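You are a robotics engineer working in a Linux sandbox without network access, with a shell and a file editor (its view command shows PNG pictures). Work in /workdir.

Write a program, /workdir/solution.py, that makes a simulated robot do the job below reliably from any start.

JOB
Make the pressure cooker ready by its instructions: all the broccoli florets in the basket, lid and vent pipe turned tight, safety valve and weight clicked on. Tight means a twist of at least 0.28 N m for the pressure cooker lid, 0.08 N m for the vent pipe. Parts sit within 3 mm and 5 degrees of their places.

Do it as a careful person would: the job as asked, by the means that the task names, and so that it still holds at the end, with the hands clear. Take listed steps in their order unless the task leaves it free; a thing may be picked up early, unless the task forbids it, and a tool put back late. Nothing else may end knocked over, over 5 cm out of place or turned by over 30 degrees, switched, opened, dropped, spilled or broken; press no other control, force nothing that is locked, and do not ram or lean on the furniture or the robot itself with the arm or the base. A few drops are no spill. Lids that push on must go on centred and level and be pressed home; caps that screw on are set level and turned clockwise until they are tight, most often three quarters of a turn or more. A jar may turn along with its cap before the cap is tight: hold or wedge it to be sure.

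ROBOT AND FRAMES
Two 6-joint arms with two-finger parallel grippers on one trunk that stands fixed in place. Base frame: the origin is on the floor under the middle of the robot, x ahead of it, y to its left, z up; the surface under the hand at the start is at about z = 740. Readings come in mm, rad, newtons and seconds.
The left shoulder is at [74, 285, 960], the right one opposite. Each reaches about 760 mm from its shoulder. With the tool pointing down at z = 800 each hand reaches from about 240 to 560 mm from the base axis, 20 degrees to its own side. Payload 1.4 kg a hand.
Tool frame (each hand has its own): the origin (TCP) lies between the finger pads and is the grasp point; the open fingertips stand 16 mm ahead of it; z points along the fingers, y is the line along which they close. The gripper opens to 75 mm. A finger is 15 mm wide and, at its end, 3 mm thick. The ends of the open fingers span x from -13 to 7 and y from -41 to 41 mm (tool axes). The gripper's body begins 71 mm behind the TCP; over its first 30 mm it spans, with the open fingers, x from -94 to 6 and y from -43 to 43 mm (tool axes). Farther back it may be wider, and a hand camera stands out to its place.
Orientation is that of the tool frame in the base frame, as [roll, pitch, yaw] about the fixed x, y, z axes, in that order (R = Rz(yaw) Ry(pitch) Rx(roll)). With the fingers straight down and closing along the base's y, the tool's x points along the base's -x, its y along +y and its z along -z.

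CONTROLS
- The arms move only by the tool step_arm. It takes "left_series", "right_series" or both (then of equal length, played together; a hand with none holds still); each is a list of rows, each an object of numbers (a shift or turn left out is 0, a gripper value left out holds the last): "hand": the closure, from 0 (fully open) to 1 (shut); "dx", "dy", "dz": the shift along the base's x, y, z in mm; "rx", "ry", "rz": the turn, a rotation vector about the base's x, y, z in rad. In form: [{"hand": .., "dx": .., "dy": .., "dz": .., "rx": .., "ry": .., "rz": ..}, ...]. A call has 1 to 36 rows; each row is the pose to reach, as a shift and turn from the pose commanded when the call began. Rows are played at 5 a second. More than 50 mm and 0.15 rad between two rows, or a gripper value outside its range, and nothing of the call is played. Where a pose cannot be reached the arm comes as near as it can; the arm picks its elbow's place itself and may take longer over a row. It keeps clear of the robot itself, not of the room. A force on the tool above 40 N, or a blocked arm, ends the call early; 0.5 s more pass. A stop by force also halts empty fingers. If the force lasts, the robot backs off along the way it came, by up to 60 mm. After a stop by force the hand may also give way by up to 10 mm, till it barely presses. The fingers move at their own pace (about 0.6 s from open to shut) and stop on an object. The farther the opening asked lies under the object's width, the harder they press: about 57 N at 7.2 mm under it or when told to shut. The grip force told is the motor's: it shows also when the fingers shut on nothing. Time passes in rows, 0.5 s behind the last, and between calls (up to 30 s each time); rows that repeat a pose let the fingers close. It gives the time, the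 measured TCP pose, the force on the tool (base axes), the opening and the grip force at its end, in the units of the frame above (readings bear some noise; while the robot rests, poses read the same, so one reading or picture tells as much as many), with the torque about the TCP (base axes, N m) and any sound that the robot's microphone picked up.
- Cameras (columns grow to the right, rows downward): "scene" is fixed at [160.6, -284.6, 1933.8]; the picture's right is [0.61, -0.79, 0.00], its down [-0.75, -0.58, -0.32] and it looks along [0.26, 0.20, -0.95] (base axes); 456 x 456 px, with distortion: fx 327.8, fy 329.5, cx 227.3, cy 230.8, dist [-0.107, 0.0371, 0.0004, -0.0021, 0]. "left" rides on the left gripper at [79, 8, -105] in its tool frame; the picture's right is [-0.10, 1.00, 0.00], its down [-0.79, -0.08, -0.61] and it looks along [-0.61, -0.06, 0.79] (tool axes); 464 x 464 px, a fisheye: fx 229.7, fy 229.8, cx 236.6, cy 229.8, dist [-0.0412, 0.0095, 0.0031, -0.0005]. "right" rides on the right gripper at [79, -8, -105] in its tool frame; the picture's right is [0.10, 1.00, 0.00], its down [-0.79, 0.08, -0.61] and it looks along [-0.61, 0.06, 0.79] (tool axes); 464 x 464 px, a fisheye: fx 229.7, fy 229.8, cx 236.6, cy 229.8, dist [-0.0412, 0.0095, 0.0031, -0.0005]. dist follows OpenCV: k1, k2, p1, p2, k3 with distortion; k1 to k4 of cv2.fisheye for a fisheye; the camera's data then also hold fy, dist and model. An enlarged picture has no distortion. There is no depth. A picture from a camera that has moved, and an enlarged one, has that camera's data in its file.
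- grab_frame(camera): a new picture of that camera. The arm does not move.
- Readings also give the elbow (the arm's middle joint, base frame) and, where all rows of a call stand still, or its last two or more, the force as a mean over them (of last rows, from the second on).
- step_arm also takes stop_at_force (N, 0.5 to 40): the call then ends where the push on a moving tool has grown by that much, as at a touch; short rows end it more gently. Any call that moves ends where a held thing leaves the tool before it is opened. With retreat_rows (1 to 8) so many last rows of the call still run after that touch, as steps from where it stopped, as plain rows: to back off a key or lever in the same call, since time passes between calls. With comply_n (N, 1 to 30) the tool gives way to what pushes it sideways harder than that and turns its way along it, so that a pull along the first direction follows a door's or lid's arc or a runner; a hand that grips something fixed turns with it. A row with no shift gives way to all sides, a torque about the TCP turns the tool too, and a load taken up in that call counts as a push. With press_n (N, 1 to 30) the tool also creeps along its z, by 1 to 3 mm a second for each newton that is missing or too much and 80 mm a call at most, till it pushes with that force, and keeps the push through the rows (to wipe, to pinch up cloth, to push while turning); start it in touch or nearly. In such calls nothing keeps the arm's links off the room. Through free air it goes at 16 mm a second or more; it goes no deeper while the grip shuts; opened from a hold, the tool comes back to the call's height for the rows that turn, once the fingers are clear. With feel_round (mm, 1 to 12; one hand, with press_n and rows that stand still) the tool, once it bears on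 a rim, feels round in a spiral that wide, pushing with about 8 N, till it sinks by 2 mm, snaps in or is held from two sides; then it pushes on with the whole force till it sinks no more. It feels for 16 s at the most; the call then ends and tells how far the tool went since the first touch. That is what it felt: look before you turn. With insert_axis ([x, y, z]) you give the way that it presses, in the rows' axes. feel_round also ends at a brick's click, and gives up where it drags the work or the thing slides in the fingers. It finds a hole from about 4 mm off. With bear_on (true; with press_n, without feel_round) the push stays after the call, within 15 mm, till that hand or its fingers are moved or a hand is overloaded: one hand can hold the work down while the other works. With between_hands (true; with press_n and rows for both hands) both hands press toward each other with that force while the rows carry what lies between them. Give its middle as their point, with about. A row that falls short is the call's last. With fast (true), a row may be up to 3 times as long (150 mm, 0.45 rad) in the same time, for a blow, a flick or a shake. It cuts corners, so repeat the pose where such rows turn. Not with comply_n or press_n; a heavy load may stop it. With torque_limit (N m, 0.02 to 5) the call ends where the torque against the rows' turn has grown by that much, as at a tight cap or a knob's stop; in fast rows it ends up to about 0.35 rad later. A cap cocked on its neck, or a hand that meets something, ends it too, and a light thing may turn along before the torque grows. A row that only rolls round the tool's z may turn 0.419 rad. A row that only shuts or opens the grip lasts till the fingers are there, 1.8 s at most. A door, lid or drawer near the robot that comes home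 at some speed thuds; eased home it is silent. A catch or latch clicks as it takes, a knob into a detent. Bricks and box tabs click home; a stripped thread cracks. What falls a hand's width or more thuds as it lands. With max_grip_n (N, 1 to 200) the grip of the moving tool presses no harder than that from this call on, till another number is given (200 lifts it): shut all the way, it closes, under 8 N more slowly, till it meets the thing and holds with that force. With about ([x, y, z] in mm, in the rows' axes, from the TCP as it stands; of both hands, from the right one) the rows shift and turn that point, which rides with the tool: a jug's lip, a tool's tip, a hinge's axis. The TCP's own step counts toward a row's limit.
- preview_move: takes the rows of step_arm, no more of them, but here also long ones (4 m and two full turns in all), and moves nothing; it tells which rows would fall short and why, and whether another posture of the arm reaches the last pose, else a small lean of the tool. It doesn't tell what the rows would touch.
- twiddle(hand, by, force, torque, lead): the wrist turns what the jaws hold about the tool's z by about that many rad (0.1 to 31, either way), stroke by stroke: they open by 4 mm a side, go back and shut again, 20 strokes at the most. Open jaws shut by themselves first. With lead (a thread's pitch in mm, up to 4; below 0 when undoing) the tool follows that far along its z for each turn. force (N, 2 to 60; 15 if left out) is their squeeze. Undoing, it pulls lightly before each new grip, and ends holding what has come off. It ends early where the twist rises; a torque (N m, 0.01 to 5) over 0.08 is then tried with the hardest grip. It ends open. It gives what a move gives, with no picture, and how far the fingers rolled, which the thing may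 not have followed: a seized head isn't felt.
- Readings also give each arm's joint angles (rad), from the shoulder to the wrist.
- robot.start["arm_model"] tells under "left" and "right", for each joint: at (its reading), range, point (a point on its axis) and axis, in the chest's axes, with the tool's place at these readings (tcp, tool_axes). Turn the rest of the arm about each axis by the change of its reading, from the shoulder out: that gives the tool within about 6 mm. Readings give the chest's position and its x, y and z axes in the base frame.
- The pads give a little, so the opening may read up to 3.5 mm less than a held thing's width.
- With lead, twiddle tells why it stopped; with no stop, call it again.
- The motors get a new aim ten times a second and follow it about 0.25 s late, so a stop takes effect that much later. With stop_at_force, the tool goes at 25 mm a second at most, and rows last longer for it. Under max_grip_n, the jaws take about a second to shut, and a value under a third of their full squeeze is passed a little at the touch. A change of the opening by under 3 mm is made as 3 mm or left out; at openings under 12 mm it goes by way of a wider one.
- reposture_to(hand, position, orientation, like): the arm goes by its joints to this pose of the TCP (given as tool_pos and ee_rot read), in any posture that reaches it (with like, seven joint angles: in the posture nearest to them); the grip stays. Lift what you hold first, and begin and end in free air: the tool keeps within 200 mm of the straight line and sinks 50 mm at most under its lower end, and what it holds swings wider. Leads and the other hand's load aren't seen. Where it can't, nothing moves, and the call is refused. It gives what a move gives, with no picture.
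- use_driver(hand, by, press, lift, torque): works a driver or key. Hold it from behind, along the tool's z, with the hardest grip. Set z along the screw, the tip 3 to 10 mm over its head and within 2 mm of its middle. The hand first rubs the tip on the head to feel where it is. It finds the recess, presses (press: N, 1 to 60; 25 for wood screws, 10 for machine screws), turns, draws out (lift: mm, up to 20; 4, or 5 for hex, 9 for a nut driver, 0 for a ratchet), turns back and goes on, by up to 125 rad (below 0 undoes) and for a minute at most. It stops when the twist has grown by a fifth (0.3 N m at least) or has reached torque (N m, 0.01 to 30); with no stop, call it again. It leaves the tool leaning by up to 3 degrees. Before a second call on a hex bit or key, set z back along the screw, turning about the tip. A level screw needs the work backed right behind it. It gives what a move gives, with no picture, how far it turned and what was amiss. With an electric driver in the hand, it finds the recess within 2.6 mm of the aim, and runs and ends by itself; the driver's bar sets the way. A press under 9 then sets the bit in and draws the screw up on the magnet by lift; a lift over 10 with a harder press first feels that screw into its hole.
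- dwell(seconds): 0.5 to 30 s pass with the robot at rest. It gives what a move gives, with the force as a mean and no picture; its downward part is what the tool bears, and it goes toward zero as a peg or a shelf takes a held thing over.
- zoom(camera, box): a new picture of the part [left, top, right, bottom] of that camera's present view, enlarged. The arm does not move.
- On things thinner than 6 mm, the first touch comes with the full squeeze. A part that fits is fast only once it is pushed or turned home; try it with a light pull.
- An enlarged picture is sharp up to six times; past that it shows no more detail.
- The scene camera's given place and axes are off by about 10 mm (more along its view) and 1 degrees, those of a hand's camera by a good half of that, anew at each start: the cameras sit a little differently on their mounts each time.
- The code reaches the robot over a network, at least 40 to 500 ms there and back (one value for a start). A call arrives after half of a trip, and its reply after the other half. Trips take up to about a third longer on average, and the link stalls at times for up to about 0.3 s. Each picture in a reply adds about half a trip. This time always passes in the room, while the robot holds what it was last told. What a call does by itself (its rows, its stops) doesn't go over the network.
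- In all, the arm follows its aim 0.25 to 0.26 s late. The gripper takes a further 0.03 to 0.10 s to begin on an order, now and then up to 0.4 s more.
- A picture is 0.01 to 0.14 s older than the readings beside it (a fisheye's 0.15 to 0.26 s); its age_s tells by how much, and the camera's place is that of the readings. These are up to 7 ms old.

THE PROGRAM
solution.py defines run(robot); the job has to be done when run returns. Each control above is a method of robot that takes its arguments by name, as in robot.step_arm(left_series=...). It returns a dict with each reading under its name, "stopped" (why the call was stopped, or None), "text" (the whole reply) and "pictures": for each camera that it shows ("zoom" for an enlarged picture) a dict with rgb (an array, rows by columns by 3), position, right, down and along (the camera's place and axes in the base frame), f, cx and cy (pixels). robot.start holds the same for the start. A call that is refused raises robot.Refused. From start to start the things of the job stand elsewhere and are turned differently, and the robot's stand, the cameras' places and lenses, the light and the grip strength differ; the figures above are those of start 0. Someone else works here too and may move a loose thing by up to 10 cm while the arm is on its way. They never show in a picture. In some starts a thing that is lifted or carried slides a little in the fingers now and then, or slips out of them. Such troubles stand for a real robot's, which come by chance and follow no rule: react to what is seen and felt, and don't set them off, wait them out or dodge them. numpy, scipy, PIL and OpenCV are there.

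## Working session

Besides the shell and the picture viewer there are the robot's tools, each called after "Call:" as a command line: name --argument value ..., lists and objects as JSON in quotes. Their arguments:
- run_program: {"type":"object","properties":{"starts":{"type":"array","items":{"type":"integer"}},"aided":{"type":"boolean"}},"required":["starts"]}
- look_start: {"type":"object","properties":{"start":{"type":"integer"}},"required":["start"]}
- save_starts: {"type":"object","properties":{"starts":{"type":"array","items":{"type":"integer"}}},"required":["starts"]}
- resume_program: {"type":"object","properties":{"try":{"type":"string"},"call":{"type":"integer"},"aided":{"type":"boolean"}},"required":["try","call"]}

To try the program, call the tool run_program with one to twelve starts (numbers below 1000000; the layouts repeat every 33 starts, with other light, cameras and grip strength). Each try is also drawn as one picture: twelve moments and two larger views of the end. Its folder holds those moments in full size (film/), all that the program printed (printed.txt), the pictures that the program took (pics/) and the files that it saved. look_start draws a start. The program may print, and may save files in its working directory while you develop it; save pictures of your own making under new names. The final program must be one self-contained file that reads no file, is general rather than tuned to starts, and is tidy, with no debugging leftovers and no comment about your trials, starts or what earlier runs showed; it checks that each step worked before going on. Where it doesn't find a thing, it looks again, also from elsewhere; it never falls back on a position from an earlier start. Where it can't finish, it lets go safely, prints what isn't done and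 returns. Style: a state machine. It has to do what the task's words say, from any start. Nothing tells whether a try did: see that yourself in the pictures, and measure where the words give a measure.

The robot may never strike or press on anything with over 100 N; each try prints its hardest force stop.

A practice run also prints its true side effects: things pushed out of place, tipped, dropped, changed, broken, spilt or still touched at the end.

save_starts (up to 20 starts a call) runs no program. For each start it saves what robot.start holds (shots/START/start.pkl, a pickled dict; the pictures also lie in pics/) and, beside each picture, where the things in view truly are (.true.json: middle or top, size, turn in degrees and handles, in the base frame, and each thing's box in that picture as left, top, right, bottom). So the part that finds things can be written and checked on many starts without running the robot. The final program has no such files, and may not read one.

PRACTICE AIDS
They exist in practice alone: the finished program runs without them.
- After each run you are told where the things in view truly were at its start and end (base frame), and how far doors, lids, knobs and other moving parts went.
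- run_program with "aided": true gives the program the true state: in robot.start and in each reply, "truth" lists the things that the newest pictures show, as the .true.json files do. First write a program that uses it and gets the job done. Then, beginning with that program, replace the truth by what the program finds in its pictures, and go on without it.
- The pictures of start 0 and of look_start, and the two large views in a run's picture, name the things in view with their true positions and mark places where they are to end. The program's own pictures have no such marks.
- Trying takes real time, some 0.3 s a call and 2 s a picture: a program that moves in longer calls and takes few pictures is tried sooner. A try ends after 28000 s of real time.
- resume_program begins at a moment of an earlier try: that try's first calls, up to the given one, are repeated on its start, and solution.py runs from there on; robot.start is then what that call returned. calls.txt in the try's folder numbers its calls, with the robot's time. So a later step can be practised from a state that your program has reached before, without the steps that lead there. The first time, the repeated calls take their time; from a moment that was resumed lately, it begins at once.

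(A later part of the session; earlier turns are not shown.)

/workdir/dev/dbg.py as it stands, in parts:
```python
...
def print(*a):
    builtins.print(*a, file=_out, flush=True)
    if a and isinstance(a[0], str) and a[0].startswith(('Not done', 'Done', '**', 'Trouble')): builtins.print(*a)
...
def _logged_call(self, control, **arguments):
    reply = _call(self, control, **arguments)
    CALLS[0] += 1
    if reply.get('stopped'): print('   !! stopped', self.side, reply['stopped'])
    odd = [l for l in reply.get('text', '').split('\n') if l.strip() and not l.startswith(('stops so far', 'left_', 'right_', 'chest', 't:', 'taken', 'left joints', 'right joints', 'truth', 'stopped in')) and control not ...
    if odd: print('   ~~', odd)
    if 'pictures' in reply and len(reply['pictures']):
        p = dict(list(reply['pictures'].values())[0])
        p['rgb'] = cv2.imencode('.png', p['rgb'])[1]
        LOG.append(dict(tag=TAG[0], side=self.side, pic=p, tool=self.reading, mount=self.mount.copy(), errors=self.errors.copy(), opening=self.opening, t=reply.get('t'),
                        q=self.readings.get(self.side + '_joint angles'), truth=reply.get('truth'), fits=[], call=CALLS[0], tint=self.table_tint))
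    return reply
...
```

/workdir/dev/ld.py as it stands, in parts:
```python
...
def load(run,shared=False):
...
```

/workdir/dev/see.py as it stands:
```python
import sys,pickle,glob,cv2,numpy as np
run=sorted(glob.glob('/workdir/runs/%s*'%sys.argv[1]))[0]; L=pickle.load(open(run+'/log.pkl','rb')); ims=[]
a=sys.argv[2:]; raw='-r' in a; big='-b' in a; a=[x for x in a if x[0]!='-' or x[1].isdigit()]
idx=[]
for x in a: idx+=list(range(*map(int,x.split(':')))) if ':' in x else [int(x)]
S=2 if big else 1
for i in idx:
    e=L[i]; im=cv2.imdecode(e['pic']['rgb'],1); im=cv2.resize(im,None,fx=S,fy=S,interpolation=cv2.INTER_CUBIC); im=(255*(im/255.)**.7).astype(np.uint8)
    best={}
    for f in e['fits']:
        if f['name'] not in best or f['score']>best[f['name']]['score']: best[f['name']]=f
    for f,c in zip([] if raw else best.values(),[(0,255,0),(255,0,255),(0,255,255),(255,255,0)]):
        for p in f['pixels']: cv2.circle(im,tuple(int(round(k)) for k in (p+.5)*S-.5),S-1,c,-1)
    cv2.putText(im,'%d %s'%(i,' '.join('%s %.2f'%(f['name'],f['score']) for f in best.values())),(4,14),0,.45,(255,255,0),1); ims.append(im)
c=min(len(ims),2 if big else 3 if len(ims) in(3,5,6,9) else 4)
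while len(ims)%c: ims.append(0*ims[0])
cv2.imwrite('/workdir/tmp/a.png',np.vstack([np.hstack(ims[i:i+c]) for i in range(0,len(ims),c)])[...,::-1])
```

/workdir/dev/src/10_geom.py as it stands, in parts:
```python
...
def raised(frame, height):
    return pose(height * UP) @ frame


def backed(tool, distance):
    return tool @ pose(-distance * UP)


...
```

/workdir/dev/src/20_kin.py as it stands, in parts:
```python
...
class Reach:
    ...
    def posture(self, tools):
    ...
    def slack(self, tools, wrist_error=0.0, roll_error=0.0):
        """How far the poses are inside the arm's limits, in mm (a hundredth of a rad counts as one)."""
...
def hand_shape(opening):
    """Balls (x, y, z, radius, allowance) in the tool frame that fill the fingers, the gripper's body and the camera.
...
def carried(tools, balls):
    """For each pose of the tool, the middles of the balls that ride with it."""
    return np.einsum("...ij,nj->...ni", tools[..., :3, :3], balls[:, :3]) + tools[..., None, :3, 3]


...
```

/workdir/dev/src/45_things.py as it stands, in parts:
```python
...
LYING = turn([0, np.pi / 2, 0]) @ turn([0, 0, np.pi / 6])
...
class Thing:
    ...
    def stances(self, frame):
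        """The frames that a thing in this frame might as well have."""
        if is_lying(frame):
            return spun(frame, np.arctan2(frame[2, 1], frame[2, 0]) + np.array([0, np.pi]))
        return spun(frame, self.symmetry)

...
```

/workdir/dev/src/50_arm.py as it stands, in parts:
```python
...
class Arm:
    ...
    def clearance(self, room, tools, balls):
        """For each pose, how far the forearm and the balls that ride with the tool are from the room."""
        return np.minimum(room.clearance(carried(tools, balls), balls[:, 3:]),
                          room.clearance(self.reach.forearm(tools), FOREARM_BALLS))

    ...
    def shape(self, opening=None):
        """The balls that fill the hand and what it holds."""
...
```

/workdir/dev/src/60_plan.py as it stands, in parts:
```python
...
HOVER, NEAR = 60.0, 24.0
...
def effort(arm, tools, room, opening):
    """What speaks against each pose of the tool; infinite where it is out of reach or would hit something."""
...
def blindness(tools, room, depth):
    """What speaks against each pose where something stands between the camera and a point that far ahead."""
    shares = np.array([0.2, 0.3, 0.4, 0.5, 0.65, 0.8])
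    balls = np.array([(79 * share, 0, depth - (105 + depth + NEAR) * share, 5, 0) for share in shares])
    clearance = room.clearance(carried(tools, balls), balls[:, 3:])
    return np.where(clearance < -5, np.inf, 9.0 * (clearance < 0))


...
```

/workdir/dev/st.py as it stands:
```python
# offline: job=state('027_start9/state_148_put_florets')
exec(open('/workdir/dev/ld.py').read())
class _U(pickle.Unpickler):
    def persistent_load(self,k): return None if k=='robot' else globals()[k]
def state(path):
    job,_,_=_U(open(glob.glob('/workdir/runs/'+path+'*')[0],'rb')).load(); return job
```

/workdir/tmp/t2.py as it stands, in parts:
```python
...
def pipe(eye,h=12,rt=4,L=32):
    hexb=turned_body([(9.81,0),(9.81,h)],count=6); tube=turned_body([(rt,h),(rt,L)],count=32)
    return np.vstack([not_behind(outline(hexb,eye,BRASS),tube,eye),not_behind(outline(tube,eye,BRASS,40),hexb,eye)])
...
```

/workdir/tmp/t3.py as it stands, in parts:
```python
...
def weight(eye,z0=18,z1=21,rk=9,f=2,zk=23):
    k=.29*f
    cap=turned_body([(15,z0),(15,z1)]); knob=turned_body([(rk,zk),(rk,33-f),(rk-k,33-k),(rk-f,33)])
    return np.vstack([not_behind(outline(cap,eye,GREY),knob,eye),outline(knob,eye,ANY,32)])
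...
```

View /workdir/runs/038_start14/film.png

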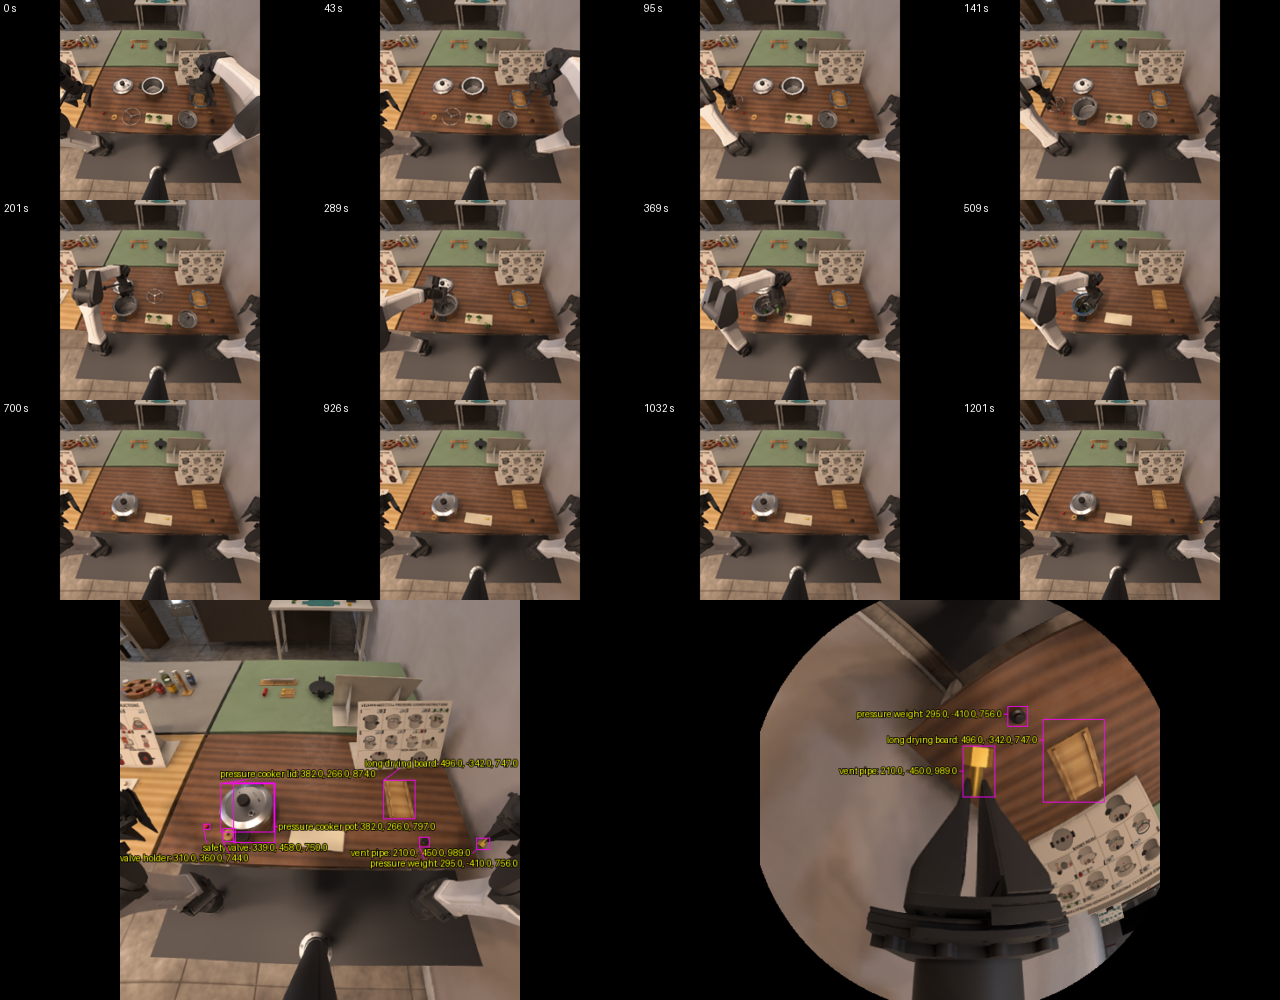

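```bash
cd /workdir && sed -i "s/'truth', 'stopped in'/'truth', 'head pan', 'stopped in'/" dev/dbg.py && grep -v 'head pan' runs/038_start14/debug.txt | sed -n '/== put_pipe/,$p' | awk '{k=$1 $2; if(k!=p || $1 !~ /^#/) print; p=k}' | cut -c1-175 | head -64
```

```text
== put_pipe call 345 cpu 50
   #94 pipe s0.16 v1.00 at [ 372.5 -404.5  740.5] tilt [0.6 0.3] d [1.7 4.8 0.5] true [368.0, -410.0, 748.0] y-89 t90 err [4.7 5.6 8.5]
   plan vent pipe: right cost 27.3 lean 0 roll -61 spot (array([310. , -73. , 756.5]), 'lying')
   #95 pipe s0.60 v1.00 at [ 372.  -396.8  747.7] tilt [  0.5 -57.3] d [ 1.4 -0.6 -1.3] true [368.0, -410.0, 748.0] y-89 t90 err [ 4.1 -2.8 -0.1]
   #96 pipe s0.58 v1.00 at [ 372.4 -395.7  747.6] tilt [  1.  -57.3] d [ 0.4  1.  -0.5] true [368.0, -410.0, 748.0] y-89 t90 err [ 4.6 -1.7 -0.1]
   shut 7.8 force 51.2 moved [-0.6 -0.5 -0.7] F [ 1.2 -0.7 -0.5]
   #97 pipe s0.57 v0.79 at [ 372.3 -396.5  777. ] tilt [  1.5 -57.3] d [ 0.3 -0.5  1.5] true [368.0, -411.0, 778.0] y-137 t90 err [ 4.8 -1.5 -0.8]
   #98 pipe s0.69 v0.79 at [308.2 -71.6 780.7] tilt [ 0.3 57.3] d [-0.1  0.9 -1.6] true [303.0, -56.0, 782.0] y169 t90 err [ 5.3  0.4 -1.2]
   plan vent pipe: left cost 16.7 lean 45 roll -35 spot (array([310., -57., 748.]), '')
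   #99 pipe s0.30 v1.00 at [309.5 -78.4 753.1] tilt [ 0.3 57.3] d [-0.5 -5.4 -3.4] true [304.0, -57.0, 755.0] y91 t102 err [ 5.6 -5.4 -1.5]
   #102 pipe s0.15 v1.00 at [310.2 -62.1 747.5] tilt [ 0.4 -0. ] d [ 1.   0.1 -0.5] true [304.0, -57.0, 755.0] y91 t102 err [ 6.3 -5.1  8.5]
   plan vent pipe: left cost 25.7 lean 45 roll -31 spot (array([310., -57., 748.]), '')
   #103 pipe s0.31 v1.00 at [310.5 -79.3 753.2] tilt [-1.6 57.3] d [-0.5 -6.6 -2.4] true [304.0, -57.0, 755.0] y91 t102 err [ 6.  -6.3 -1.7]
   #106 pipe s0.16 v1.00 at [310.8 -65.9 748.5] tilt [ 0.1 -0.1] d [ 0.9 -3.2  0.5] true [304.0, -57.0, 755.0] y91 t102 err [ 6.9 -8.9  9.5]
   plan vent pipe: left cost 27.6 lean 0 roll -30 spot (array([375.3, 611.3, 748.5]), 'lying')
   #107 pipe s0.30 v1.00 at [309.5 -72.5 758.7] tilt [ 0.7 57.3] d [-2.1  0.8  3.1] true [304.0, -57.0, 755.0] y91 t102 err [5.7 0.5 3.4]
   #110 pipe s0.15 v1.00 at [311.8 -63.3 748.2] tilt [-0.5  0.1] d [ 1.7 -0.4  0.2] true [304.0, -57.0, 755.0] y91 t102 err [ 7.6 -6.3  9.2]
   plan vent pipe: right cost 29.4 lean 0 roll 44 spot (array([ 253.7, -176.3,  748.5]), 'lying')
   #111 pipe s0.35 v1.00 at [309.6 -72.  755.5] tilt [ 0.1 57.3] d [-2.6  1.6  0.7] true [304.0, -57.0, 755.0] y91 t102 err [5.7 1.  0.5]
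   #112 pipe s0.28 v1.00 at [309.5 -72.3 756.9] tilt [ 0.2 57.3] d [-0.2 -0.3  0.8] true [304.0, -57.0, 755.0] y91 t102 err [5.5 0.7 1.9]
   #114 pipe s0.15 v1.00 at [311.8 -62.2 747.9] tilt [ 0.  -0.1] d [ 1.7  0.2 -0.1] true [304.0, -57.0, 755.0] y91 t102 err [ 7.8 -5.2  8.9]
   plan vent pipe: left cost 33.2 lean 45 roll -32 spot (array([310., -57., 748.]), '')
   #115 pipe s0.30 v1.00 at [310.5 -80.1 752.7] tilt [-1.3 57.3] d [-1.1 -5.5 -3.3] true [304.0, -57.0, 755.0] y91 t102 err [ 6.1 -7.1 -2.1]
   #118 pipe s0.14 v1.00 at [311.1 -62.3 747.7] tilt [ 0.1 -0.3] d [ 1.5  0.1 -0.3] true [304.0, -57.0, 755.0] y91 t102 err [ 7.1 -5.4  8.7]
   plan vent pipe: left cost 35.7 lean 0 roll -30 spot (array([375.3, 611.3, 748.5]), 'lying')
   #119 pipe s0.30 v1.00 at [309.1 -72.6 758.3] tilt [ 0.7 57.3] d [-2.3  0.2  2.8] true [304.0, -57.0, 755.0] y91 t102 err [5.3 0.4 3. ]
   #121 pipe s0.15 v1.00 at [310.4 -65.7 748.3] tilt [ 0.1 -0.1] d [ 1.1 -3.6  0.3] true [304.0, -57.0, 755.0] y91 t102 err [ 6.5 -8.7  9.3]
   plan vent pipe: right cost 36.4 lean 0 roll 43 spot (array([ 253.7, -176.3,  748.5]), 'lying')
   #122 pipe s0.35 v1.00 at [309.6 -71.7 755.4] tilt [ 0.1 57.3] d [-1.4  2.3 -0.3] true [304.0, -57.0, 755.0] y91 t102 err [5.6 1.3 0.5]
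   #123 pipe s0.29 v1.00 at [309.6 -72.6 757.1] tilt [ 0.2 57.3] d [ 0.  -0.9  1.2] true [304.0, -57.0, 755.0] y91 t102 err [5.7 0.4 2.3]
   #125 pipe s0.15 v1.00 at [311.4 -66.2 747.8] tilt [-0.2  0.4] d [ 1.1 -3.4 -0.2] true [304.0, -57.0, 755.0] y91 t102 err [ 7.3 -9.1  8.8]
   plan vent pipe: left cost 41.2 lean 45 roll -32 spot (array([310., -57., 748.]), '')
   #126 pipe s0.30 v1.00 at [311.  -78.9 752.6] tilt [-2.8 57.2] d [-0.8 -4.  -3.3] true [304.0, -57.0, 755.0] y91 t102 err [ 6.2 -5.9 -2. ]
   #129 pipe s0.15 v1.00 at [311.1 -62.6 747.5] tilt [ 0.5 -0.2] d [ 1.   0.2 -0.5] true [304.0, -57.0, 755.0] y91 t102 err [ 7.3 -5.7  8.5]
   plan vent pipe: left cost 43.6 lean 0 roll -30 spot (array([375.3, 611.3, 748.5]), 'lying')
   #130 pipe s0.29 v1.00 at [309.6 -72.3 758.6] tilt [ 0.4 57.3] d [-2.3  1.1  3. ] true [304.0, -57.0, 755.0] y91 t102 err [5.7 0.7 3.3]
Trouble: the vent pipe could not be got hold of.
== recover call 446 cpu 134
   #132 lid s0.59 v0.92 at [379.8 248.7 845.2] tilt [0.1 0.1] d [-1.4  1.2 -1.3] true [371.0, 251.0, 874.0] y26 t0 err [ 8.8 -2.2  0.2]
   lid [  0.    0.  104.8] 0.15643160085514535 24.866497626959664
== put_pipe call 448 cpu 134
   #133 pipe s0.15 v1.00 at [311.1 -65.8 748.2] tilt [0.1 0.1] d [ 1.1 -3.2  0.2] true [304.0, -57.0, 755.0] y91 t102 err [ 7.1 -8.7  9.2]
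   plan vent pipe: right cost 44.7 lean 1 roll 43 spot (array([ 253.7, -176.3,  748.5]), 'lying')
   #134 pipe s0.35 v1.00 at [309.3 -72.1 755.4] tilt [ 0.1 57.3] d [-2.5  1.  -0.1] true [304.0, -57.0, 755.0] y91 t102 err [5.3 0.9 0.3]
   #135 pipe s0.30 v1.00 at [310.1 -73.3 757.1] tilt [ 0.3 57.3] d [ 0.8 -1.2  1.1] true [304.0, -57.0, 755.0] y91 t102 err [ 6.2 -0.3  1.9]
   #137 pipe s0.15 v1.00 at [311.1 -66.3 748.2] tilt [0.1 0. ] d [ 1.  -3.6  0.2] true [304.0, -57.0, 755.0] y91 t102 err [ 7.1 -9.3  9.2]
   plan vent pipe: left cost 49.2 lean 45 roll -32 spot (array([310., -57., 748.]), '')
   #138 pipe s0.30 v1.00 at [310.6 -78.2 752.8] tilt [-1.  57.3] d [-1.  -3.6 -3.1] true [304.0, -57.0, 755.0] y91 t102 err [ 6.4 -5.2 -1.9]
   #141 pipe s0.17 v1.00 at [310.4 -66.  749.3] tilt [0.5 0.6] d [ 0.7 -3.4  1.3] true [304.0, -57.0, 755.0] y91 t102 err [ 6.6 -8.9 10.3]
   plan vent pipe: left cost 51.5 lean 0 roll -30 spot (array([375.3, 611.3, 748.5]), 'lying')
   #142 pipe s0.30 v1.00 at [309.3 -72.8 758.4] tilt [ 0.7 57.3] d [-2.   0.5  2.8] true [304.0, -57.0, 755.0] y91 t102 err [5.5 0.2 3.1]
   #145 pipe s0.15 v1.00 at [310.8 -65.9 748.5] tilt [-0. -0.] d [ 1.  -3.6  0.5] true [304.0, -57.0, 755.0] y91 t102 err [ 6.8 -8.9  9.5]
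   plan vent pipe: right cost 25.8 lean 35 roll 30 spot (array([319.,  69., 748.]), '')
   #146 pipe s0.39 v0.97 at [310.  -75.1 757.7] tilt [-1.3 57.3] d [-1.4 -0.8  2. ] true [304.0, -57.0, 755.0] y91 t102 err [ 5.6 -2.1  2.7]
   !! stopped right stopped in row 4 (right hand): the arm was blocked; the commanded pose is now the measured one
Trouble: the right arm was stopped: stopped in row 4 (right hand): the arm was blocked; the commanded pose is now the measured one.
== recover call 483 cpu 167
   #147 lid s0.60 v1.00 at [391.6 261.1 846.3] tilt [ 0.  -0.1] d [11.8 12.4  1. ] true [382.0, 266.0, 874.0] y33 t0 err [ 9.6 -4.9  1.3]
   lid [  0.    0.  105.9] 0.1195909458595567 31.866462281438544
== put_pipe call 488 cpu 168
   plan vent pipe: right cost 51.1 lean 0 roll 42 spot (array([ 253.7, -176.3,  748.5]), 'lying')
   #148 pipe s0.34 v1.00 at [310.2 -72.8 755.5] tilt [ 2.1 57.3] d [ 0.1  2.2 -1.6] true [304.0, -57.0, 755.0] y91 t102 err [6.7 0.2 0.5]
   #149 pipe s0.28 v1.00 at [309.5 -73.4 757. ] tilt [-0.  57.3] d [-0.6 -0.5  1. ] true [304.0, -57.0, 755.0] y91 t102 err [ 5.5 -0.4  1.8]
   #151 pipe s0.14 v1.00 at [312.  -62.3 747.7] tilt [ 0.2 -0.2] d [ 1.8  0.6 -0.3] true [304.0, -57.0, 755.0] y91 t102 err [ 8.1 -5.4  8.7]
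```

```bash
cd /workdir && sed -n 1,60p dev/src/20_kin.py; cat > dev/why.py <<'E'
def why(job,arm,thing,frame=None,only=None):
    room=job.room(thing); frame=thing.frame if frame is None else frame
    grips=np.array([g for g,_,_ in thing.grips()]); tools=(thing.stances(frame)[:,None]@grips)
    balls=hand_shape(thing.opening)
    for i in range(tools.shape[0]):
        for j in range(tools.shape[1]):
            t=tools[i,j][None]; p=arm.reach.posture(t[0])
            if abs(p[5])>2.1 or t[0,2,2]>-.2: continue
            sl=[arm.slack(t)[0],arm.slack(backed(t,NEAR))[0],arm.slack(raised(t,NEAR))[0]]
            if min(sl)<-25: continue
            cs=[room.clearance(carried(t,balls[k:k+1]),balls[k:k+1,3:])[0] for k in range(len(balls))]; k=int(np.argmin(cs))
            print(i,j,'pitch %.0f side %.0f roll %.0f'%tuple(np.degrees(p[3:6])),'slack',np.round(sl),'clear %.0f'%cs[k],balls[k,:3],'back %.0f'%arm.clearance(room,backed(t,40),balls)[0],'blind',blindness(t,room,8)[0],'effort %.1f'%effort(arm,t,room,thing.opening)[0])
E
cat > tmp/q.py <<'E'
exec(open('dev/st.py').read()); exec(open('dev/why.py').read())
job=state('038_start12/state_327_put_pipe'); print(job.pipe.frame, job.chart.front, job.right.reach.foot, job.weight.place)
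why(job,job.right,job.pipe)
job=state('038_start17/'+sorted(glob.glob('runs/038_start17/state_*put_florets*'))[-1].split('/')[-1]); f=job.wanted; print(f.frame,f.level,job.chart.front, job.pot.place)
why(job,job.left,f); print('right'); why(job,job.right,f)
E
python3 tmp/q.py | cut -c1-150
```

```text
# ---------------------------------------------------------------- the arm's reach and the hand's shape

UPPER_ARM, FOREARM, FOREARM_BEND, SHOULDER_OUT = 264.0, 252.2, 0.240, 20.0
WRIST_DROP, HAND_LENGTH, HAND_CRANK = 73.9, 166.4, 45.0
FINGERTIP = 16.0
FULL_OPENING = 75.0
FOREARM_BALLS = np.tile([52.0, 0.0], (6, 1))


class Reach:
    """Where one arm can put its tool. A posture is azimuth, radius, height, pitch, side lean and roll."""

    def __init__(self, foot):
        self.foot = np.array(foot, float)

    def distance(self, place):
        return flat_distance(place, self.foot)

    def bearing(self, place):
        return heading(np.subtract(place[:2], self.foot[:2]))

    def posture(self, tools):
        cross = tools[..., :3, :] @ [-HAND_CRANK, 0, -HAND_LENGTH, 1] - self.foot
        azimuth = np.arctan2(cross[..., 1], cross[..., 0])
        cos, sin = np.cos(azimuth), np.sin(azimuth)
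        x, z = [(cos * tools[..., 0, k] + sin * tools[..., 1, k], cos * tools[..., 1, k] - sin * tools[..., 0, k],
                 tools[..., 2, k]) for k in (0, 2)]
        pitch, side = np.arctan2(z[0], -z[2]), np.arcsin(np.clip(z[1], -1, 1))
        ahead, over = np.cos(pitch) * x[0] + np.sin(pitch) * x[2], np.cos(pitch) * x[2] - np.sin(pitch) * x[0]
        roll = np.arctan2(-np.cos(side) * x[1] - np.sin(side) * over, -ahead)
        return np.array([azimuth, np.hypot(cross[..., 0], cross[..., 1]), cross[..., 2], pitch, side, roll])

    def tool(self, posture):
        azimuth, radius, height, pitch, side, roll = posture
        axes = turn(azimuth * UP) @ turn([0, -pitch, 0]) @ turn([side, 0, 0]) @ tool_axes(roll)
        cross = self.foot + radius * toward(azimuth) + height * UP
        return pose(cross + axes @ [HAND_CRANK, 0, HAND_LENGTH], axes)

    @staticmethod
    def fold(radius, height, pitch):
        """The wrist's place out from and over the shoulder, the upper arm's angle and the elbow's bend."""
        out = radius - WRIST_DROP * np.sin(pitch) - SHOULDER_OUT
        up = height + WRIST_DROP * np.cos(pitch)
        cosine = (out ** 2 + up ** 2 - UPPER_ARM ** 2 - FOREARM ** 2) / (2 * UPPER_ARM * FOREARM)
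        bend = np.arccos(np.clip(cosine, -1, 1))
        shoulder = np.arctan2(out, up) - np.arctan2(FOREARM * np.sin(bend), UPPER_ARM + FOREARM * np.cos(bend))
        return out, up, shoulder, bend

    def joints(self, tool):
        """A point on each joint's axis, and the axis."""
        azimuth, radius, height, pitch, _, _ = self.posture(tool)
        out, up, shoulder, _ = self.fold(radius, height, pitch)
        ahead, across = toward(azimuth), toward(azimuth + np.pi / 2)
        root = self.foot + SHOULDER_OUT * ahead
        cross = self.foot + radius * ahead + height * UP
        return [(self.foot, UP), (root, across),
                (root + UPPER_ARM * (np.sin(shoulder) * ahead + np.cos(shoulder) * UP), across),
                (root + out * ahead + up * UP, across),
[[   0.09    0.12   -0.99  282.21]
 [  -0.48   -0.86   -0.15 -286.14]
 [  -0.87    0.49   -0.02  747.9 ]
 [   0.      0.      0.      1.  ]] 202.0 [  59.9 -300.1  960. ] [ 327.58 -339.16  740.  ]
0 13 pitch 16 side 2 roll 6 slack [19. 19. 22.] clear -38 [  88.   11. -116.] back -49 blind inf effort inf
0 15 pitch 1 side 0 roll 5 slack [46. 48. 48.] clear -9 [  88.   11. -116.] back -8 blind 0.0 effort inf
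[[ -0.99  -0.14   0.   209.43]
 [  0.14  -0.99   0.   171.55]
 [  0.     0.     1.   740.  ]
 [  0.     0.     0.     1.  ]] 740.0 196.0 [418.32 350.24 741.07]
0 1 pitch 0 side 0 roll -115 slack [-7. -7. -7.] clear -59 [-86. -45. -70.] back -57 blind 0.0 effort inf
0 3 pitch 0 side 0 roll -95 slack [27. 29. 29.] clear -60 [-86. -45. -70.] back -57 blind 0.0 effort inf
0 5 pitch 0 side 0 roll -71 slack [36. 39. 39.] clear -44 [-86. -45. -70.] back -44 blind 0.0 effort inf
0 7 pitch 0 side 0 roll -49 slack [43. 46. 46.] clear -17 [-45. -54. -60.] back -17 blind 0.0 effort inf
0 8 pitch 0 side 0 roll 110 slack [7. 7. 7.] clear -14 [ -8.  58. -60.] back -14 blind 0.0 effort inf
0 9 pitch 0 side 0 roll -23 slack [48. 51. 51.] clear -11 [ -8. -58. -60.] back -11 blind 0.0 effort inf
0 10 pitch 0 side 0 roll 79 slack [33. 36. 36.] clear -23 [  88.   11. -116.] back -10 blind 0.0 effort inf
0 11 pitch 0 side 0 roll 6 slack [48. 51. 51.] clear -45 [  88.  -11. -116.] back -11 blind inf effort inf
0 12 pitch 0 side 0 roll 48 slack [41. 44. 44.] clear -51 [  88.   11. -116.] back -11 blind inf effort inf
0 13 pitch 0 side 0 roll 27 slack [45. 48. 48.] clear -51 [  88.  -11. -116.] back -11 blind inf effort inf
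0 17 pitch -3 side -12 roll -106 slack [9. 7. 9.] clear -45 [-86. -45. -70.] back -37 blind 0.0 effort inf
0 19 pitch 2 side -12 roll -81 slack [32. 35. 35.] clear -34 [-86. -45. -70.] back -29 blind 0.0 effort inf
0 21 pitch 7 side -10 roll -56 slack [31. 34. 35.] clear -15 [-45. -54. -60.] back -14 blind 0.0 effort inf
0 22 pitch -6 side 10 roll 120 slack [-12. -14. -12.] clear -16 [ -8.  58. -60.] back -17 blind 0.0 effort inf
0 23 pitch 11 side -5 roll -27 slack [29. 31. 33.] clear -16 [ -8. -58. -60.] back -19 blind 0.0 effort inf
0 24 pitch 0 side 12 roll 90 slack [32. 36. 36.] clear -37 [  88.   11. -116.] back -33 blind inf effort inf
0 25 pitch 12 side 2 roll 7 slack [27. 29. 31.] clear -65 [  88.  -11. -116.] back -33 blind inf effort inf
0 26 pitch 7 side 10 roll 55 slack [29. 31. 32.] clear -72 [  88.   11. -116.] back -33 blind inf effort inf
0 27 pitch 10 side 6 roll 31 slack [27. 29. 31.] clear -72 [  88.  -11. -116.] back -33 blind inf effort inf
0 29 pitch 3 side 12 roll -105 slack [12. 15. 12.] clear -73 [-86. -45. -70.] back -77 blind 0.0 effort inf
0 31 pitch -1 side 12 roll -84 slack [27. 29. 29.] clear -72 [-86. -45. -70.] back -77 blind 0.0 effort inf
0 33 pitch -6 side 11 roll -62 slack [43. 47. 46.] clear -51 [-86. -45. -70.] back -56 blind 0.0 effort inf
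0 35 pitch -9 side 8 roll -42 slack [58. 61. 60.] clear -19 [-45. -54. -60.] back -20 blind 0.0 effort inf
0 36 pitch 2 side -12 roll 99 slack [19. 22. 22.] clear -12 [ -8.  58. -60.] back -11 blind 0.0 effort inf
0 37 pitch -11 side 4 roll -20 slack [68. 72. 70.] clear -5 [ -8. -58. -60.] back -2 blind 0.0 effort inf
0 38 pitch -4 side -11 roll 70 slack [38. 41. 40.] clear -6 [  88.   11. -116.] back 13 blind 0.0 effort inf
0 39 pitch -12 side -1 roll 5 slack [69. 73. 71.] clear -22 [  88.  -11. -116.] back 7 blind 0.0 effort inf
0 40 pitch -9 side -8 roll 41 slack [55. 59. 57.] clear -26 [  88.   11. -116.] back 6 blind 9.0 effort inf
0 41 pitch -11 side -5 roll 23 slack [64. 68. 66.] clear -28 [  88.  -11. -116.] back 5 blind inf effort inf
0 45 pitch -12 side -22 roll -118 slack [-12. -17. -12.] clear -25 [-86. -45. -70.] back -11 blind 0.0 effort inf
0 47 pitch -1 side -25 roll -93 slack [32. 27. 32.] clear -22 [-86. -45. -70.] back -13 blind 0.0 effort inf
0 49 pitch 10 side -23 roll -65 slack [21. 24. 25.] clear -13 [-45. -54. -60.] back -11 blind 0.0 effort inf
0 51 pitch 21 side -13 roll -31 slack [10. 10. 14.] clear -22 [ -8. -58. -60.] back -28 blind 0.0 effort inf
0 52 pitch -5 side 25 roll 102 slack [20. 15. 20.] clear -49 [  88.   11. -116.] back -60 blind inf effort inf
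0 53 pitch 25 side 4 roll 8 slack [ 5. -4.  5.] clear -82 [  88.  -11. -116.] back -63 blind inf effort inf
0 54 pitch 11 side 23 roll 64 slack [19. 21. 22.] clear -94 [  88.   11. -116.] back -63 blind inf effort inf
0 55 pitch 20 side 15 roll 36 slack [ 9.  8. 13.] clear -99 [  88.  -11. -116.] back -63 blind inf effort inf
0 61 pitch -12 side -38 roll -109 slack [ 4. -5.  4.] clear -12 [  88.   11. -116.] back -21 blind 0.0 effort inf
0 63 pitch 8 side -39 roll -77 slack [16. 20. 19.] clear -10 [ -8. -58. -60.] back -7 blind 0.0 effort inf
0 66 pitch -18 side 36 roll 118 slack [ -9. -16.  -9.] clear -58 [  88.   11. -116.] back -74 blind inf effort inf
0 68 pitch 8 side 39 roll 77 slack [13. 17. 16.] clear -108 [  88.   11. -116.] back -106 blind inf effort inf
right
0 0 pitch 0 side 0 roll 95 slack [36. 35. 35.] clear -58 [-86.  45. -70.] back -57 blind 0.0 effort inf
0 1 pitch 0 side 0 roll 115 slack [0. 0. 0.] clear -59 [-86. -45. -70.] back -57 blind 0.0 effort inf
0 2 pitch 0 side 0 roll 75 slack [22. 19. 19.] clear -63 [-86.  45. -70.] back -57 blind 0.0 effort inf
0 4 pitch 0 side 0 roll 56 slack [8. 5. 5.] clear -54 [-86.  45. -70.] back -54 blind 0.0 effort inf
0 6 pitch 0 side 0 roll 33 slack [-6. -9. -9.] clear -28 [-86.  45. -70.] back -28 blind 0.0 effort inf
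0 8 pitch 0 side 0 roll 10 slack [-13. -16. -16.] clear -14 [ -8.  58. -60.] back -14 blind 0.0 effort inf
0 10 pitch 0 side 0 roll -18 slack [-11. -14. -14.] clear -23 [  88.   11. -116.] back -10 blind 0.0 effort inf
0 11 pitch 0 side 0 roll -100 slack [16. 16. 16.] clear -45 [  88.  -11. -116.] back -11 blind inf effort inf
0 12 pitch 0 side 0 roll -51 slack [5. 2. 2.] clear -51 [  88.   11. -116.] back -11 blind inf effort inf
0 13 pitch 0 side 0 roll -75 slack [23. 20. 20.] clear -51 [  88.  -11. -116.] back -11 blind inf effort inf
0 14 pitch -2 side 12 roll 99 slack [28. 26. 27.] clear -40 [-86.  45. -70.] back -32 blind 0.0 effort inf
0 15 pitch -6 side 10 roll 120 slack [-7. -8. -7.] clear -42 [-86. -45. -70.] back -33 blind 0.0 effort inf
0 16 pitch 2 side 12 roll 79 slack [33. 31. 30.] clear -47 [-86.  45. -70.] back -39 blind 0.0 effort inf
0 18 pitch 6 side 10 roll 59 slack [35. 34. 32.] clear -42 [-86.  45. -70.] back -36 blind 0.0 effort inf
0 20 pitch 10 side 7 roll 34 slack [37. 37. 33.] clear -22 [-86.  45. -70.] back -20 blind 0.0 effort inf
0 22 pitch 12 side 2 roll 10 slack [37. 39. 34.] clear -16 [ -8.  58. -60.] back -17 blind 0.0 effort inf
0 24 pitch 11 side -4 roll -19 slack [38. 39. 34.] clear -37 [  88.   11. -116.] back -33 blind inf effort inf
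0 25 pitch -3 side -12 roll -104 slack [8. 7. 8.] clear -65 [  88.  -11. -116.] back -33 blind inf effort inf
0 26 pitch 7 side -10 roll -54 slack [36. 36. 33.] clear -72 [  88.   11. -116.] back -33 blind inf effort inf
0 27 pitch 2 side -12 roll -79 slack [33. 31. 30.] clear -72 [  88.  -11. -116.] back -33 blind inf effort inf
0 28 pitch 0 side -12 roll 90 slack [41. 38. 38.] clear -72 [-86.  45. -70.] back -77 blind 0.0 effort inf
0 29 pitch 4 side -11 roll 112 slack [6. 8. 6.] clear -73 [-86. -45. -70.] back -77 blind 0.0 effort inf
0 30 pitch -4 side -11 roll 71 slack [8. 4. 6.] clear -75 [-86.  45. -70.] back -77 blind 0.0 effort inf
0 39 pitch 1 side 12 roll -96 slack [23. 24. 23.] clear -22 [  88.  -11. -116.] back 7 blind 0.0 effort inf
0 41 pitch -4 side 11 roll -71 slack [9. 5. 7.] clear -28 [  88.  -11. -116.] back 5 blind inf effort inf
0 42 pitch -6 side 24 roll 105 slack [18. 12. 15.] clear -18 [-86.  45. -70.] back -1 blind 0.0 effort inf
0 44 pitch 3 side 25 roll 83 slack [40. 38. 37.] clear -27 [-86.  45. -70.] back -12 blind 0.0 effort inf
0 46 pitch 12 side 22 roll 61 slack [62. 63. 58.] clear -27 [-86.  45. -70.] back -15 blind 0.0 effort inf
0 48 pitch 20 side 15 roll 35 slack [82. 87. 79.] clear -16 [-86.  45. -70.] back -11 blind 0.0 effort inf
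0 50 pitch 25 side 5 roll 10 slack [ 93. 100.  90.] clear -18 [ -8.  58. -60.] back -20 blind 0.0 effort inf
0 52 pitch 24 side -9 roll -19 slack [91. 98. 88.] clear -49 [  88.   11. -116.] back -60 blind inf effort inf
0 53 pitch -8 side -24 roll -110 slack [-2. -4. -2.] clear -82 [  88.  -11. -116.] back -63 blind inf effort inf
0 54 pitch 14 side -21 roll -56 slack [67. 69. 64.] clear -94 [  88.   11. -116.] back -63 blind inf effort inf
0 55 pitch 3 side -25 roll -83 slack [40. 37. 37.] clear -99 [  88.  -11. -116.] back -63 blind inf effort inf
0 56 pitch -15 side 38 roll 113 slack [ -4. -20. -13.] clear 11 [-86.  45. -70.] back 37 blind 0.0 effort inf
0 58 pitch 1 side 40 roll 88 slack [42. 38. 40.] clear -1 [-86.  45. -70.] back 22 blind 0.0 effort inf
0 60 pitch 17 side 37 roll 63 slack [71. 70. 71.] clear -7 [-86.  45. -70.] back 10 blind 0.0 effort inf
0 62 pitch 32 side 25 roll 34 slack [91. 90. 91.] clear -8 [-45.  54. -60.] back -1 blind 0.0 effort inf
0 64 pitch 39 side 8 roll 10 slack [108. 101. 109.] clear -20 [ -8.  58. -60.] back -24 blind 0.0 effort inf
0 66 pitch 38 side -15 roll -18 slack [110. 104. 110.] clear -58 [  88.   11. -116.] back -74 blind inf effort inf
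0 68 pitch 21 side -35 roll -56 slack [74. 73. 74.] clear -108 [  88.   11. -116.] back -106 blind inf effort inf
0 69 pitch 1 side -40 roll -89 slack [35. 31. 35.] clear -113 [  88.  -11. -116.] back -106 blind inf effort inf
```

```bash
cd /workdir && grep -v 'head pan' runs/038_start17/debug.txt | sed -n '/== put_florets/,$p' | grep -v -E "^   #[0-9]+ (pot|basket|handle|seated)" | cut -c1-175 | head -40; python3 - <<'E'
import pickle
L=pickle.load(open('/workdir/runs/038_start17/log.pkl','rb'))
print([i for i,e in enumerate(L) if any(f['name']=='floret' for f in e['fits'])])
E
```

```text
== put_florets call 142 cpu 33
   #45 floret (array([306.2,  72.4, 748. ]), -46) ([299.0, 79.0, 768.0], -39.0, 0, array([-9.7, -0.6, 20. ]))
   plan floret: left cost 0.1 lean 0 roll -3 spot None
   #46 floret (array([305.5,  71.9, 748. ]), -46) ([299.0, 79.0, 768.0], -39.0, 0, array([-9.7,  0.3, 20. ]))
   #47 floret (array([306.1,  71.3, 748. ]), -46) ([299.0, 79.0, 768.0], -39.0, 0, array([-10.5,   0.2,  20. ]))
   shut 44.5 force 11.0 moved [ 0.2  0.6 -0.9] F [ 0.3 -1.  -0.7]
   greens 1092
== put_florets call 162 cpu 34
   #51 floret (array([287.1, 235.2, 748. ]), -5) ([280.0, 235.0, 768.0], 0.0, 0, array([-7. , -0.8, 20. ]))
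   plan floret: left cost 14.2 lean 12 roll -6 spot None
   #52 floret (array([285.1, 235.5, 748. ]), -5) ([280.0, 235.0, 768.0], 0.0, 0, array([-5., -1., 20.]))
   #53 floret (array([285.7, 235.7, 748. ]), -5) ([280.0, 235.0, 768.0], 0.0, 0, array([-5.6, -1.2, 20. ]))
   shut 35.4 force 13.6 moved [-0.4 -0.2 -0.3] F [ 1.  -0.5 -0.5]
   !! stopped left stopped in row 9 (left hand): the held thing left the tool; the commanded pose is now the measured one
Trouble: the left arm was stopped: stopped in row 9 (left hand): the held thing left the tool; the commanded pose is now the measured one.
== recover call 186 cpu 39
   shut 14.9 force 13.7 moved [-1.  -0.1 -0.2] F [-0.7 -0.5  0. ]
== put_florets call 191 cpu 40
   greens 2404
== put_florets call 193 cpu 40
   #59 floret (array([230.5, 164.4, 740. ]), 172) ([243.0, 163.0, 764.0], 180.0, 16, array([-12.5,  -0.4,  24. ]))
   plan floret: right cost 21.4 lean 40 roll 91 spot (array([445., 141., 740.]), '')
   #60 floret (array([209.4, 171.5, 740. ]), 172) ([243.0, 163.0, 764.0], 180.0, 16, array([-34.4,   3.9,  24. ]))
   plan floret None
Trouble: there is no way to take the floret.
== recover call 199 cpu 49
== put_florets call 202 cpu 49
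   plan floret None
Trouble: there is no way to take the floret.
== recover call 202 cpu 54
== put_florets call 204 cpu 54
   plan floret None
Trouble: there is no way to take the floret.
== finish call 204 cpu 58
Not done: florets in the basket, sealing ring on the pot, lid on the pot, lid turned tight, vent pipe turned tight, safety valve clicked on, weight clicked on
[45, 46, 47, 51, 52, 53, 59, 60]
```

```bash
cd /workdir && python3 dev/see.py 038_start17 45 51 53 58 59 60
```

```text
(no output)
```

View /workdir/tmp/a.png

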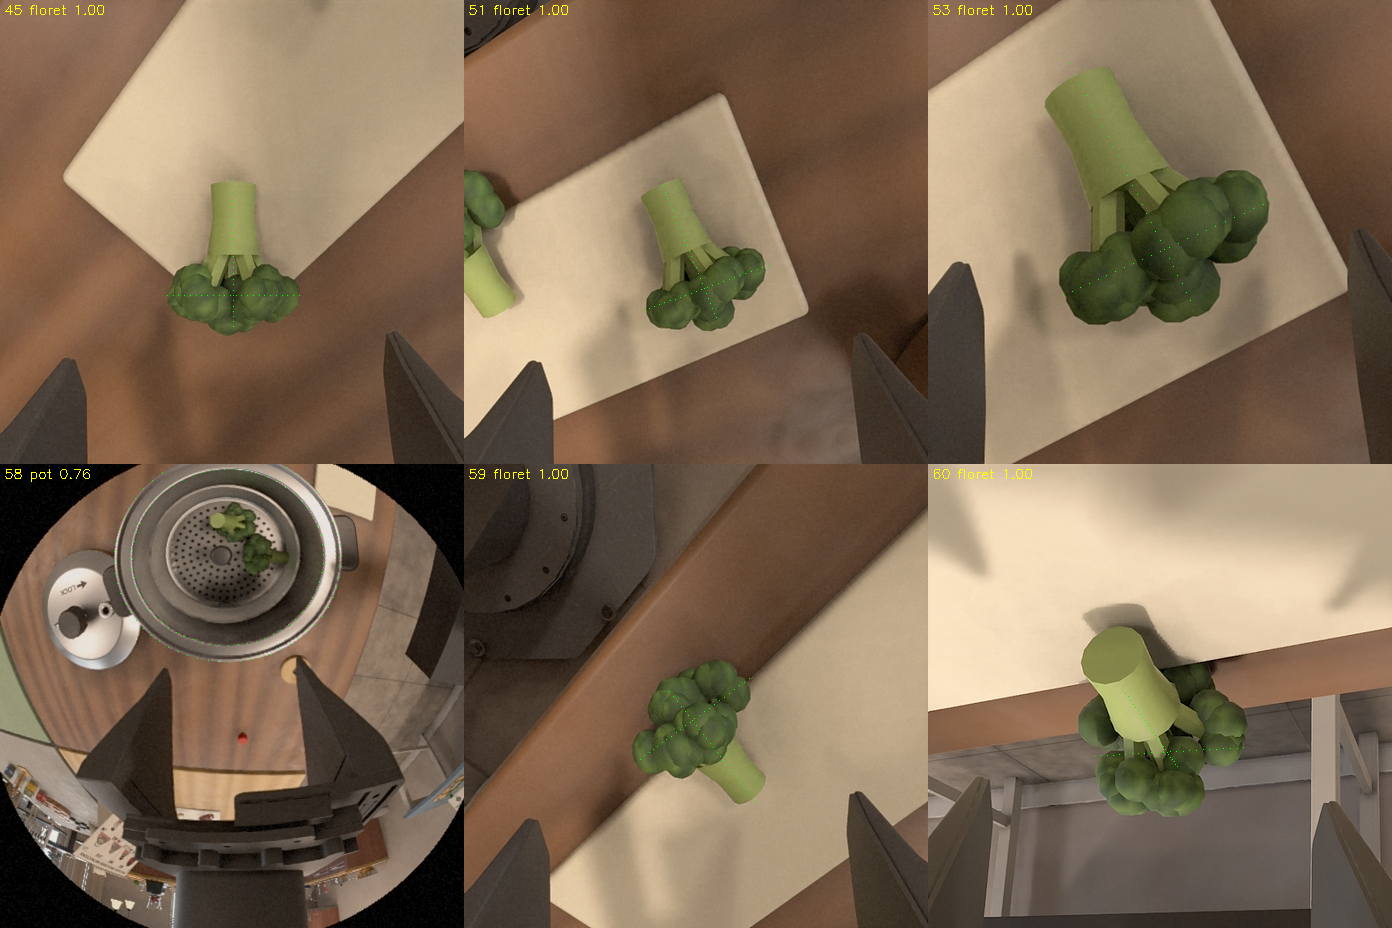

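```bash
cd /workdir
for s in 13 14 16; do echo "#### $s"; grep -v 'head pan' runs/038_start$s/debug.txt | grep -v -E "^   #[0-9]+ handle" | awk '{k=$1 $2; if(k!=p || $1 !~ /^#/) print; p=k}' | grep -E -B4 -A2 "Trouble: the (pot is not|lid does not)" | grep -v "^==" | cut -c1-165; done
```

```text
#### 13
   pot past lid [2.4 0.9 1.9]
   #76 lid s0.54 v0.85 at [413.4 190.4 875.7] tilt [0.1 0.4] d [-0.2 -0.3 -0.2] true [420.0, 190.0, 899.0] y-109 t0 err [-6.5  0.6  5.7]
   !! stopped left stopped in row 8 (left hand): the force on the tool changed by as much as was asked; the commanded pose now lies on the row's line, as far along a
   lid down at 113.77828016399394 [ 0.4 -0.3 -4. ] stopped in row 8 (left hand): the force on the tool changed by as much as was asked; the commanded pose now lies o
Trouble: the lid does not go down over the rim.
   shut 42.8 force 53.1 moved [ 0.1  0.4 -0. ] F [ 0.6 -0.2 -5.4]
--
   #80 lid s0.67 v0.95 at [624.7 309.4 740.9] tilt [0.1 0. ] d [ 1.5 -1.9  0.4] true [631.0, 304.0, 769.0] y-89 t0 err [-6.3  5.5  0.9]
   shut 42.8 force 53.2 moved [0.7 1.4 0.5] F [-7.8  0.3  1.2]
   #81 lid s0.67 v0.84 at [617.7 310.1 761.8] tilt [0.9 0.2] d [ 0.4 -0.3 -0.3] true [622.0, 302.0, 787.0] y-89 t2 err [-3.8  8.2  3.8]
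   #82 lid s0.58 v0.85 at [375.   84.2 884.3] tilt [ 0.5 -0.1] d [0.4 0.3 0.3] true [379.0, 87.0, 907.0] y-109 t1 err [-3.8 -2.9  6.3]
Trouble: the pot is not where it was.
   shut 42.8 force 53.6 moved [-0.   0.  -0.1] F [ 1.4 -1.7 -4. ]
--
   pot past lid [1.1 2.2 1.8]
   #89 lid s0.54 v0.85 at [414.9 192.  875.3] tilt [0.5 0.5] d [-0.2 -0.3 -0.2] true [421.0, 192.0, 898.0] y-109 t1 err [-5.8  0.3  6.3]
   !! stopped left stopped in row 10 (left hand): the force on the tool changed by as much as was asked; the commanded pose now lies on the row's line, as far along 
   lid down at 114.15989390148502 [-1.9  0.5  1.7] stopped in row 10 (left hand): the force on the tool changed by as much as was asked; the commanded pose now lies 
Trouble: the lid does not go down over the rim.
   shut 42.8 force 53.2 moved [0. 0. 0.] F [-1.4  0.9  1.2]
#### 14
   #28 trivet s0.65 v0.77 at [427.1 538.2 740.6] tilt [ 0.3 -0. ] d [-0.2  0.6  0.2] true [415.0, 539.0, 752.0] y-20 t0 err [12.1 -0.8  1.1]
   shut 3.4 force 50.9 moved [-0.4  0.4  0.9] F [2.1 0.8 2. ]
   #29 trivet s0.60 v0.65 at [427.2 537.3 767.7] tilt [0.7 0.7] d [ 0.7  0.2 -0.4] true [414.0, 540.0, 779.0] y-21 t0 err [13.4 -2.6  1.2]
   #30 trivet s0.61 v0.65 at [419.1 233.8 870.3] tilt [ 0.  -0.3] d [-0.9  0.5  1.1] true [409.0, 238.0, 882.0] y-71 t1 err [10.1 -4.3  0.8]
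Trouble: the pot is not where it was.
   shut 3.4 force 50.8 moved [-0.1  0.  -0. ] F [ 1.8 -0.6 -0.5]
--
   #80 lid s0.69 v0.95 at [637.  344.7 742.2] tilt [0.6 0.2] d [ 0.3 -0.1  0.3] true [624.0, 351.0, 769.0] y84 t0 err [13.3 -6.2  2.2]
   shut 42.8 force 51.6 moved [-0.6 -0.9 -1.4] F [-2.2  0.4 -0.2]
   #81 lid s0.71 v0.84 at [628.6 344.  764.3] tilt [1.7 0.4] d [0.8 0.2 1.6] true [615.0, 350.0, 790.0] y84 t2 err [14.5 -5.8  3.2]
   #82 lid s0.60 v0.84 at [388.8 368.  884.5] tilt [0.1 0.7] d [-0.2 -0.1  0.2] true [375.0, 371.0, 910.0] y75 t0 err [13.8 -2.7  3.5]
Trouble: the pot is not where it was.
   shut 42.8 force 50.8 moved [-0.1  0.  -0.1] F [ 1.2  0.2 -4.4]
#### 16
   shut 16.8 force 55.4 moved [ 0.1 -0.4 -0.1] F [ 2.4 -2.6  2. ]
   #37 basket s0.74 v0.81 at [337.6 -45.6 768.6] tilt [ 0.9 -0.1] d [-0.9  0.4  0.3] true [335.0, -40.0, 804.0] y-90 t0 err [ 3.3 -5.7  1.6]
   #38 basket s0.55 v0.82 at [414.7 356.  870.6] tilt [0.6 0.3] d [-0.2 -0.  -0.1] true [405.0, 363.0, 907.0] y-31 t0 err [10.1 -6.8  0.6]
   #38 pot s0.71 v0.17 at [416.3 356.5 741.2] tilt [0. 0.] d [ 0.9 -1.   0.4] true [408.0, 363.0, 797.0] y-160 t0 err [ 8.4 -6.5  1.2]
Trouble: the pot is not where it was.
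   shut 16.8 force 54.6 moved [-0.  -0.1  0.1] F [ 1.   0.7 -0.4]
```

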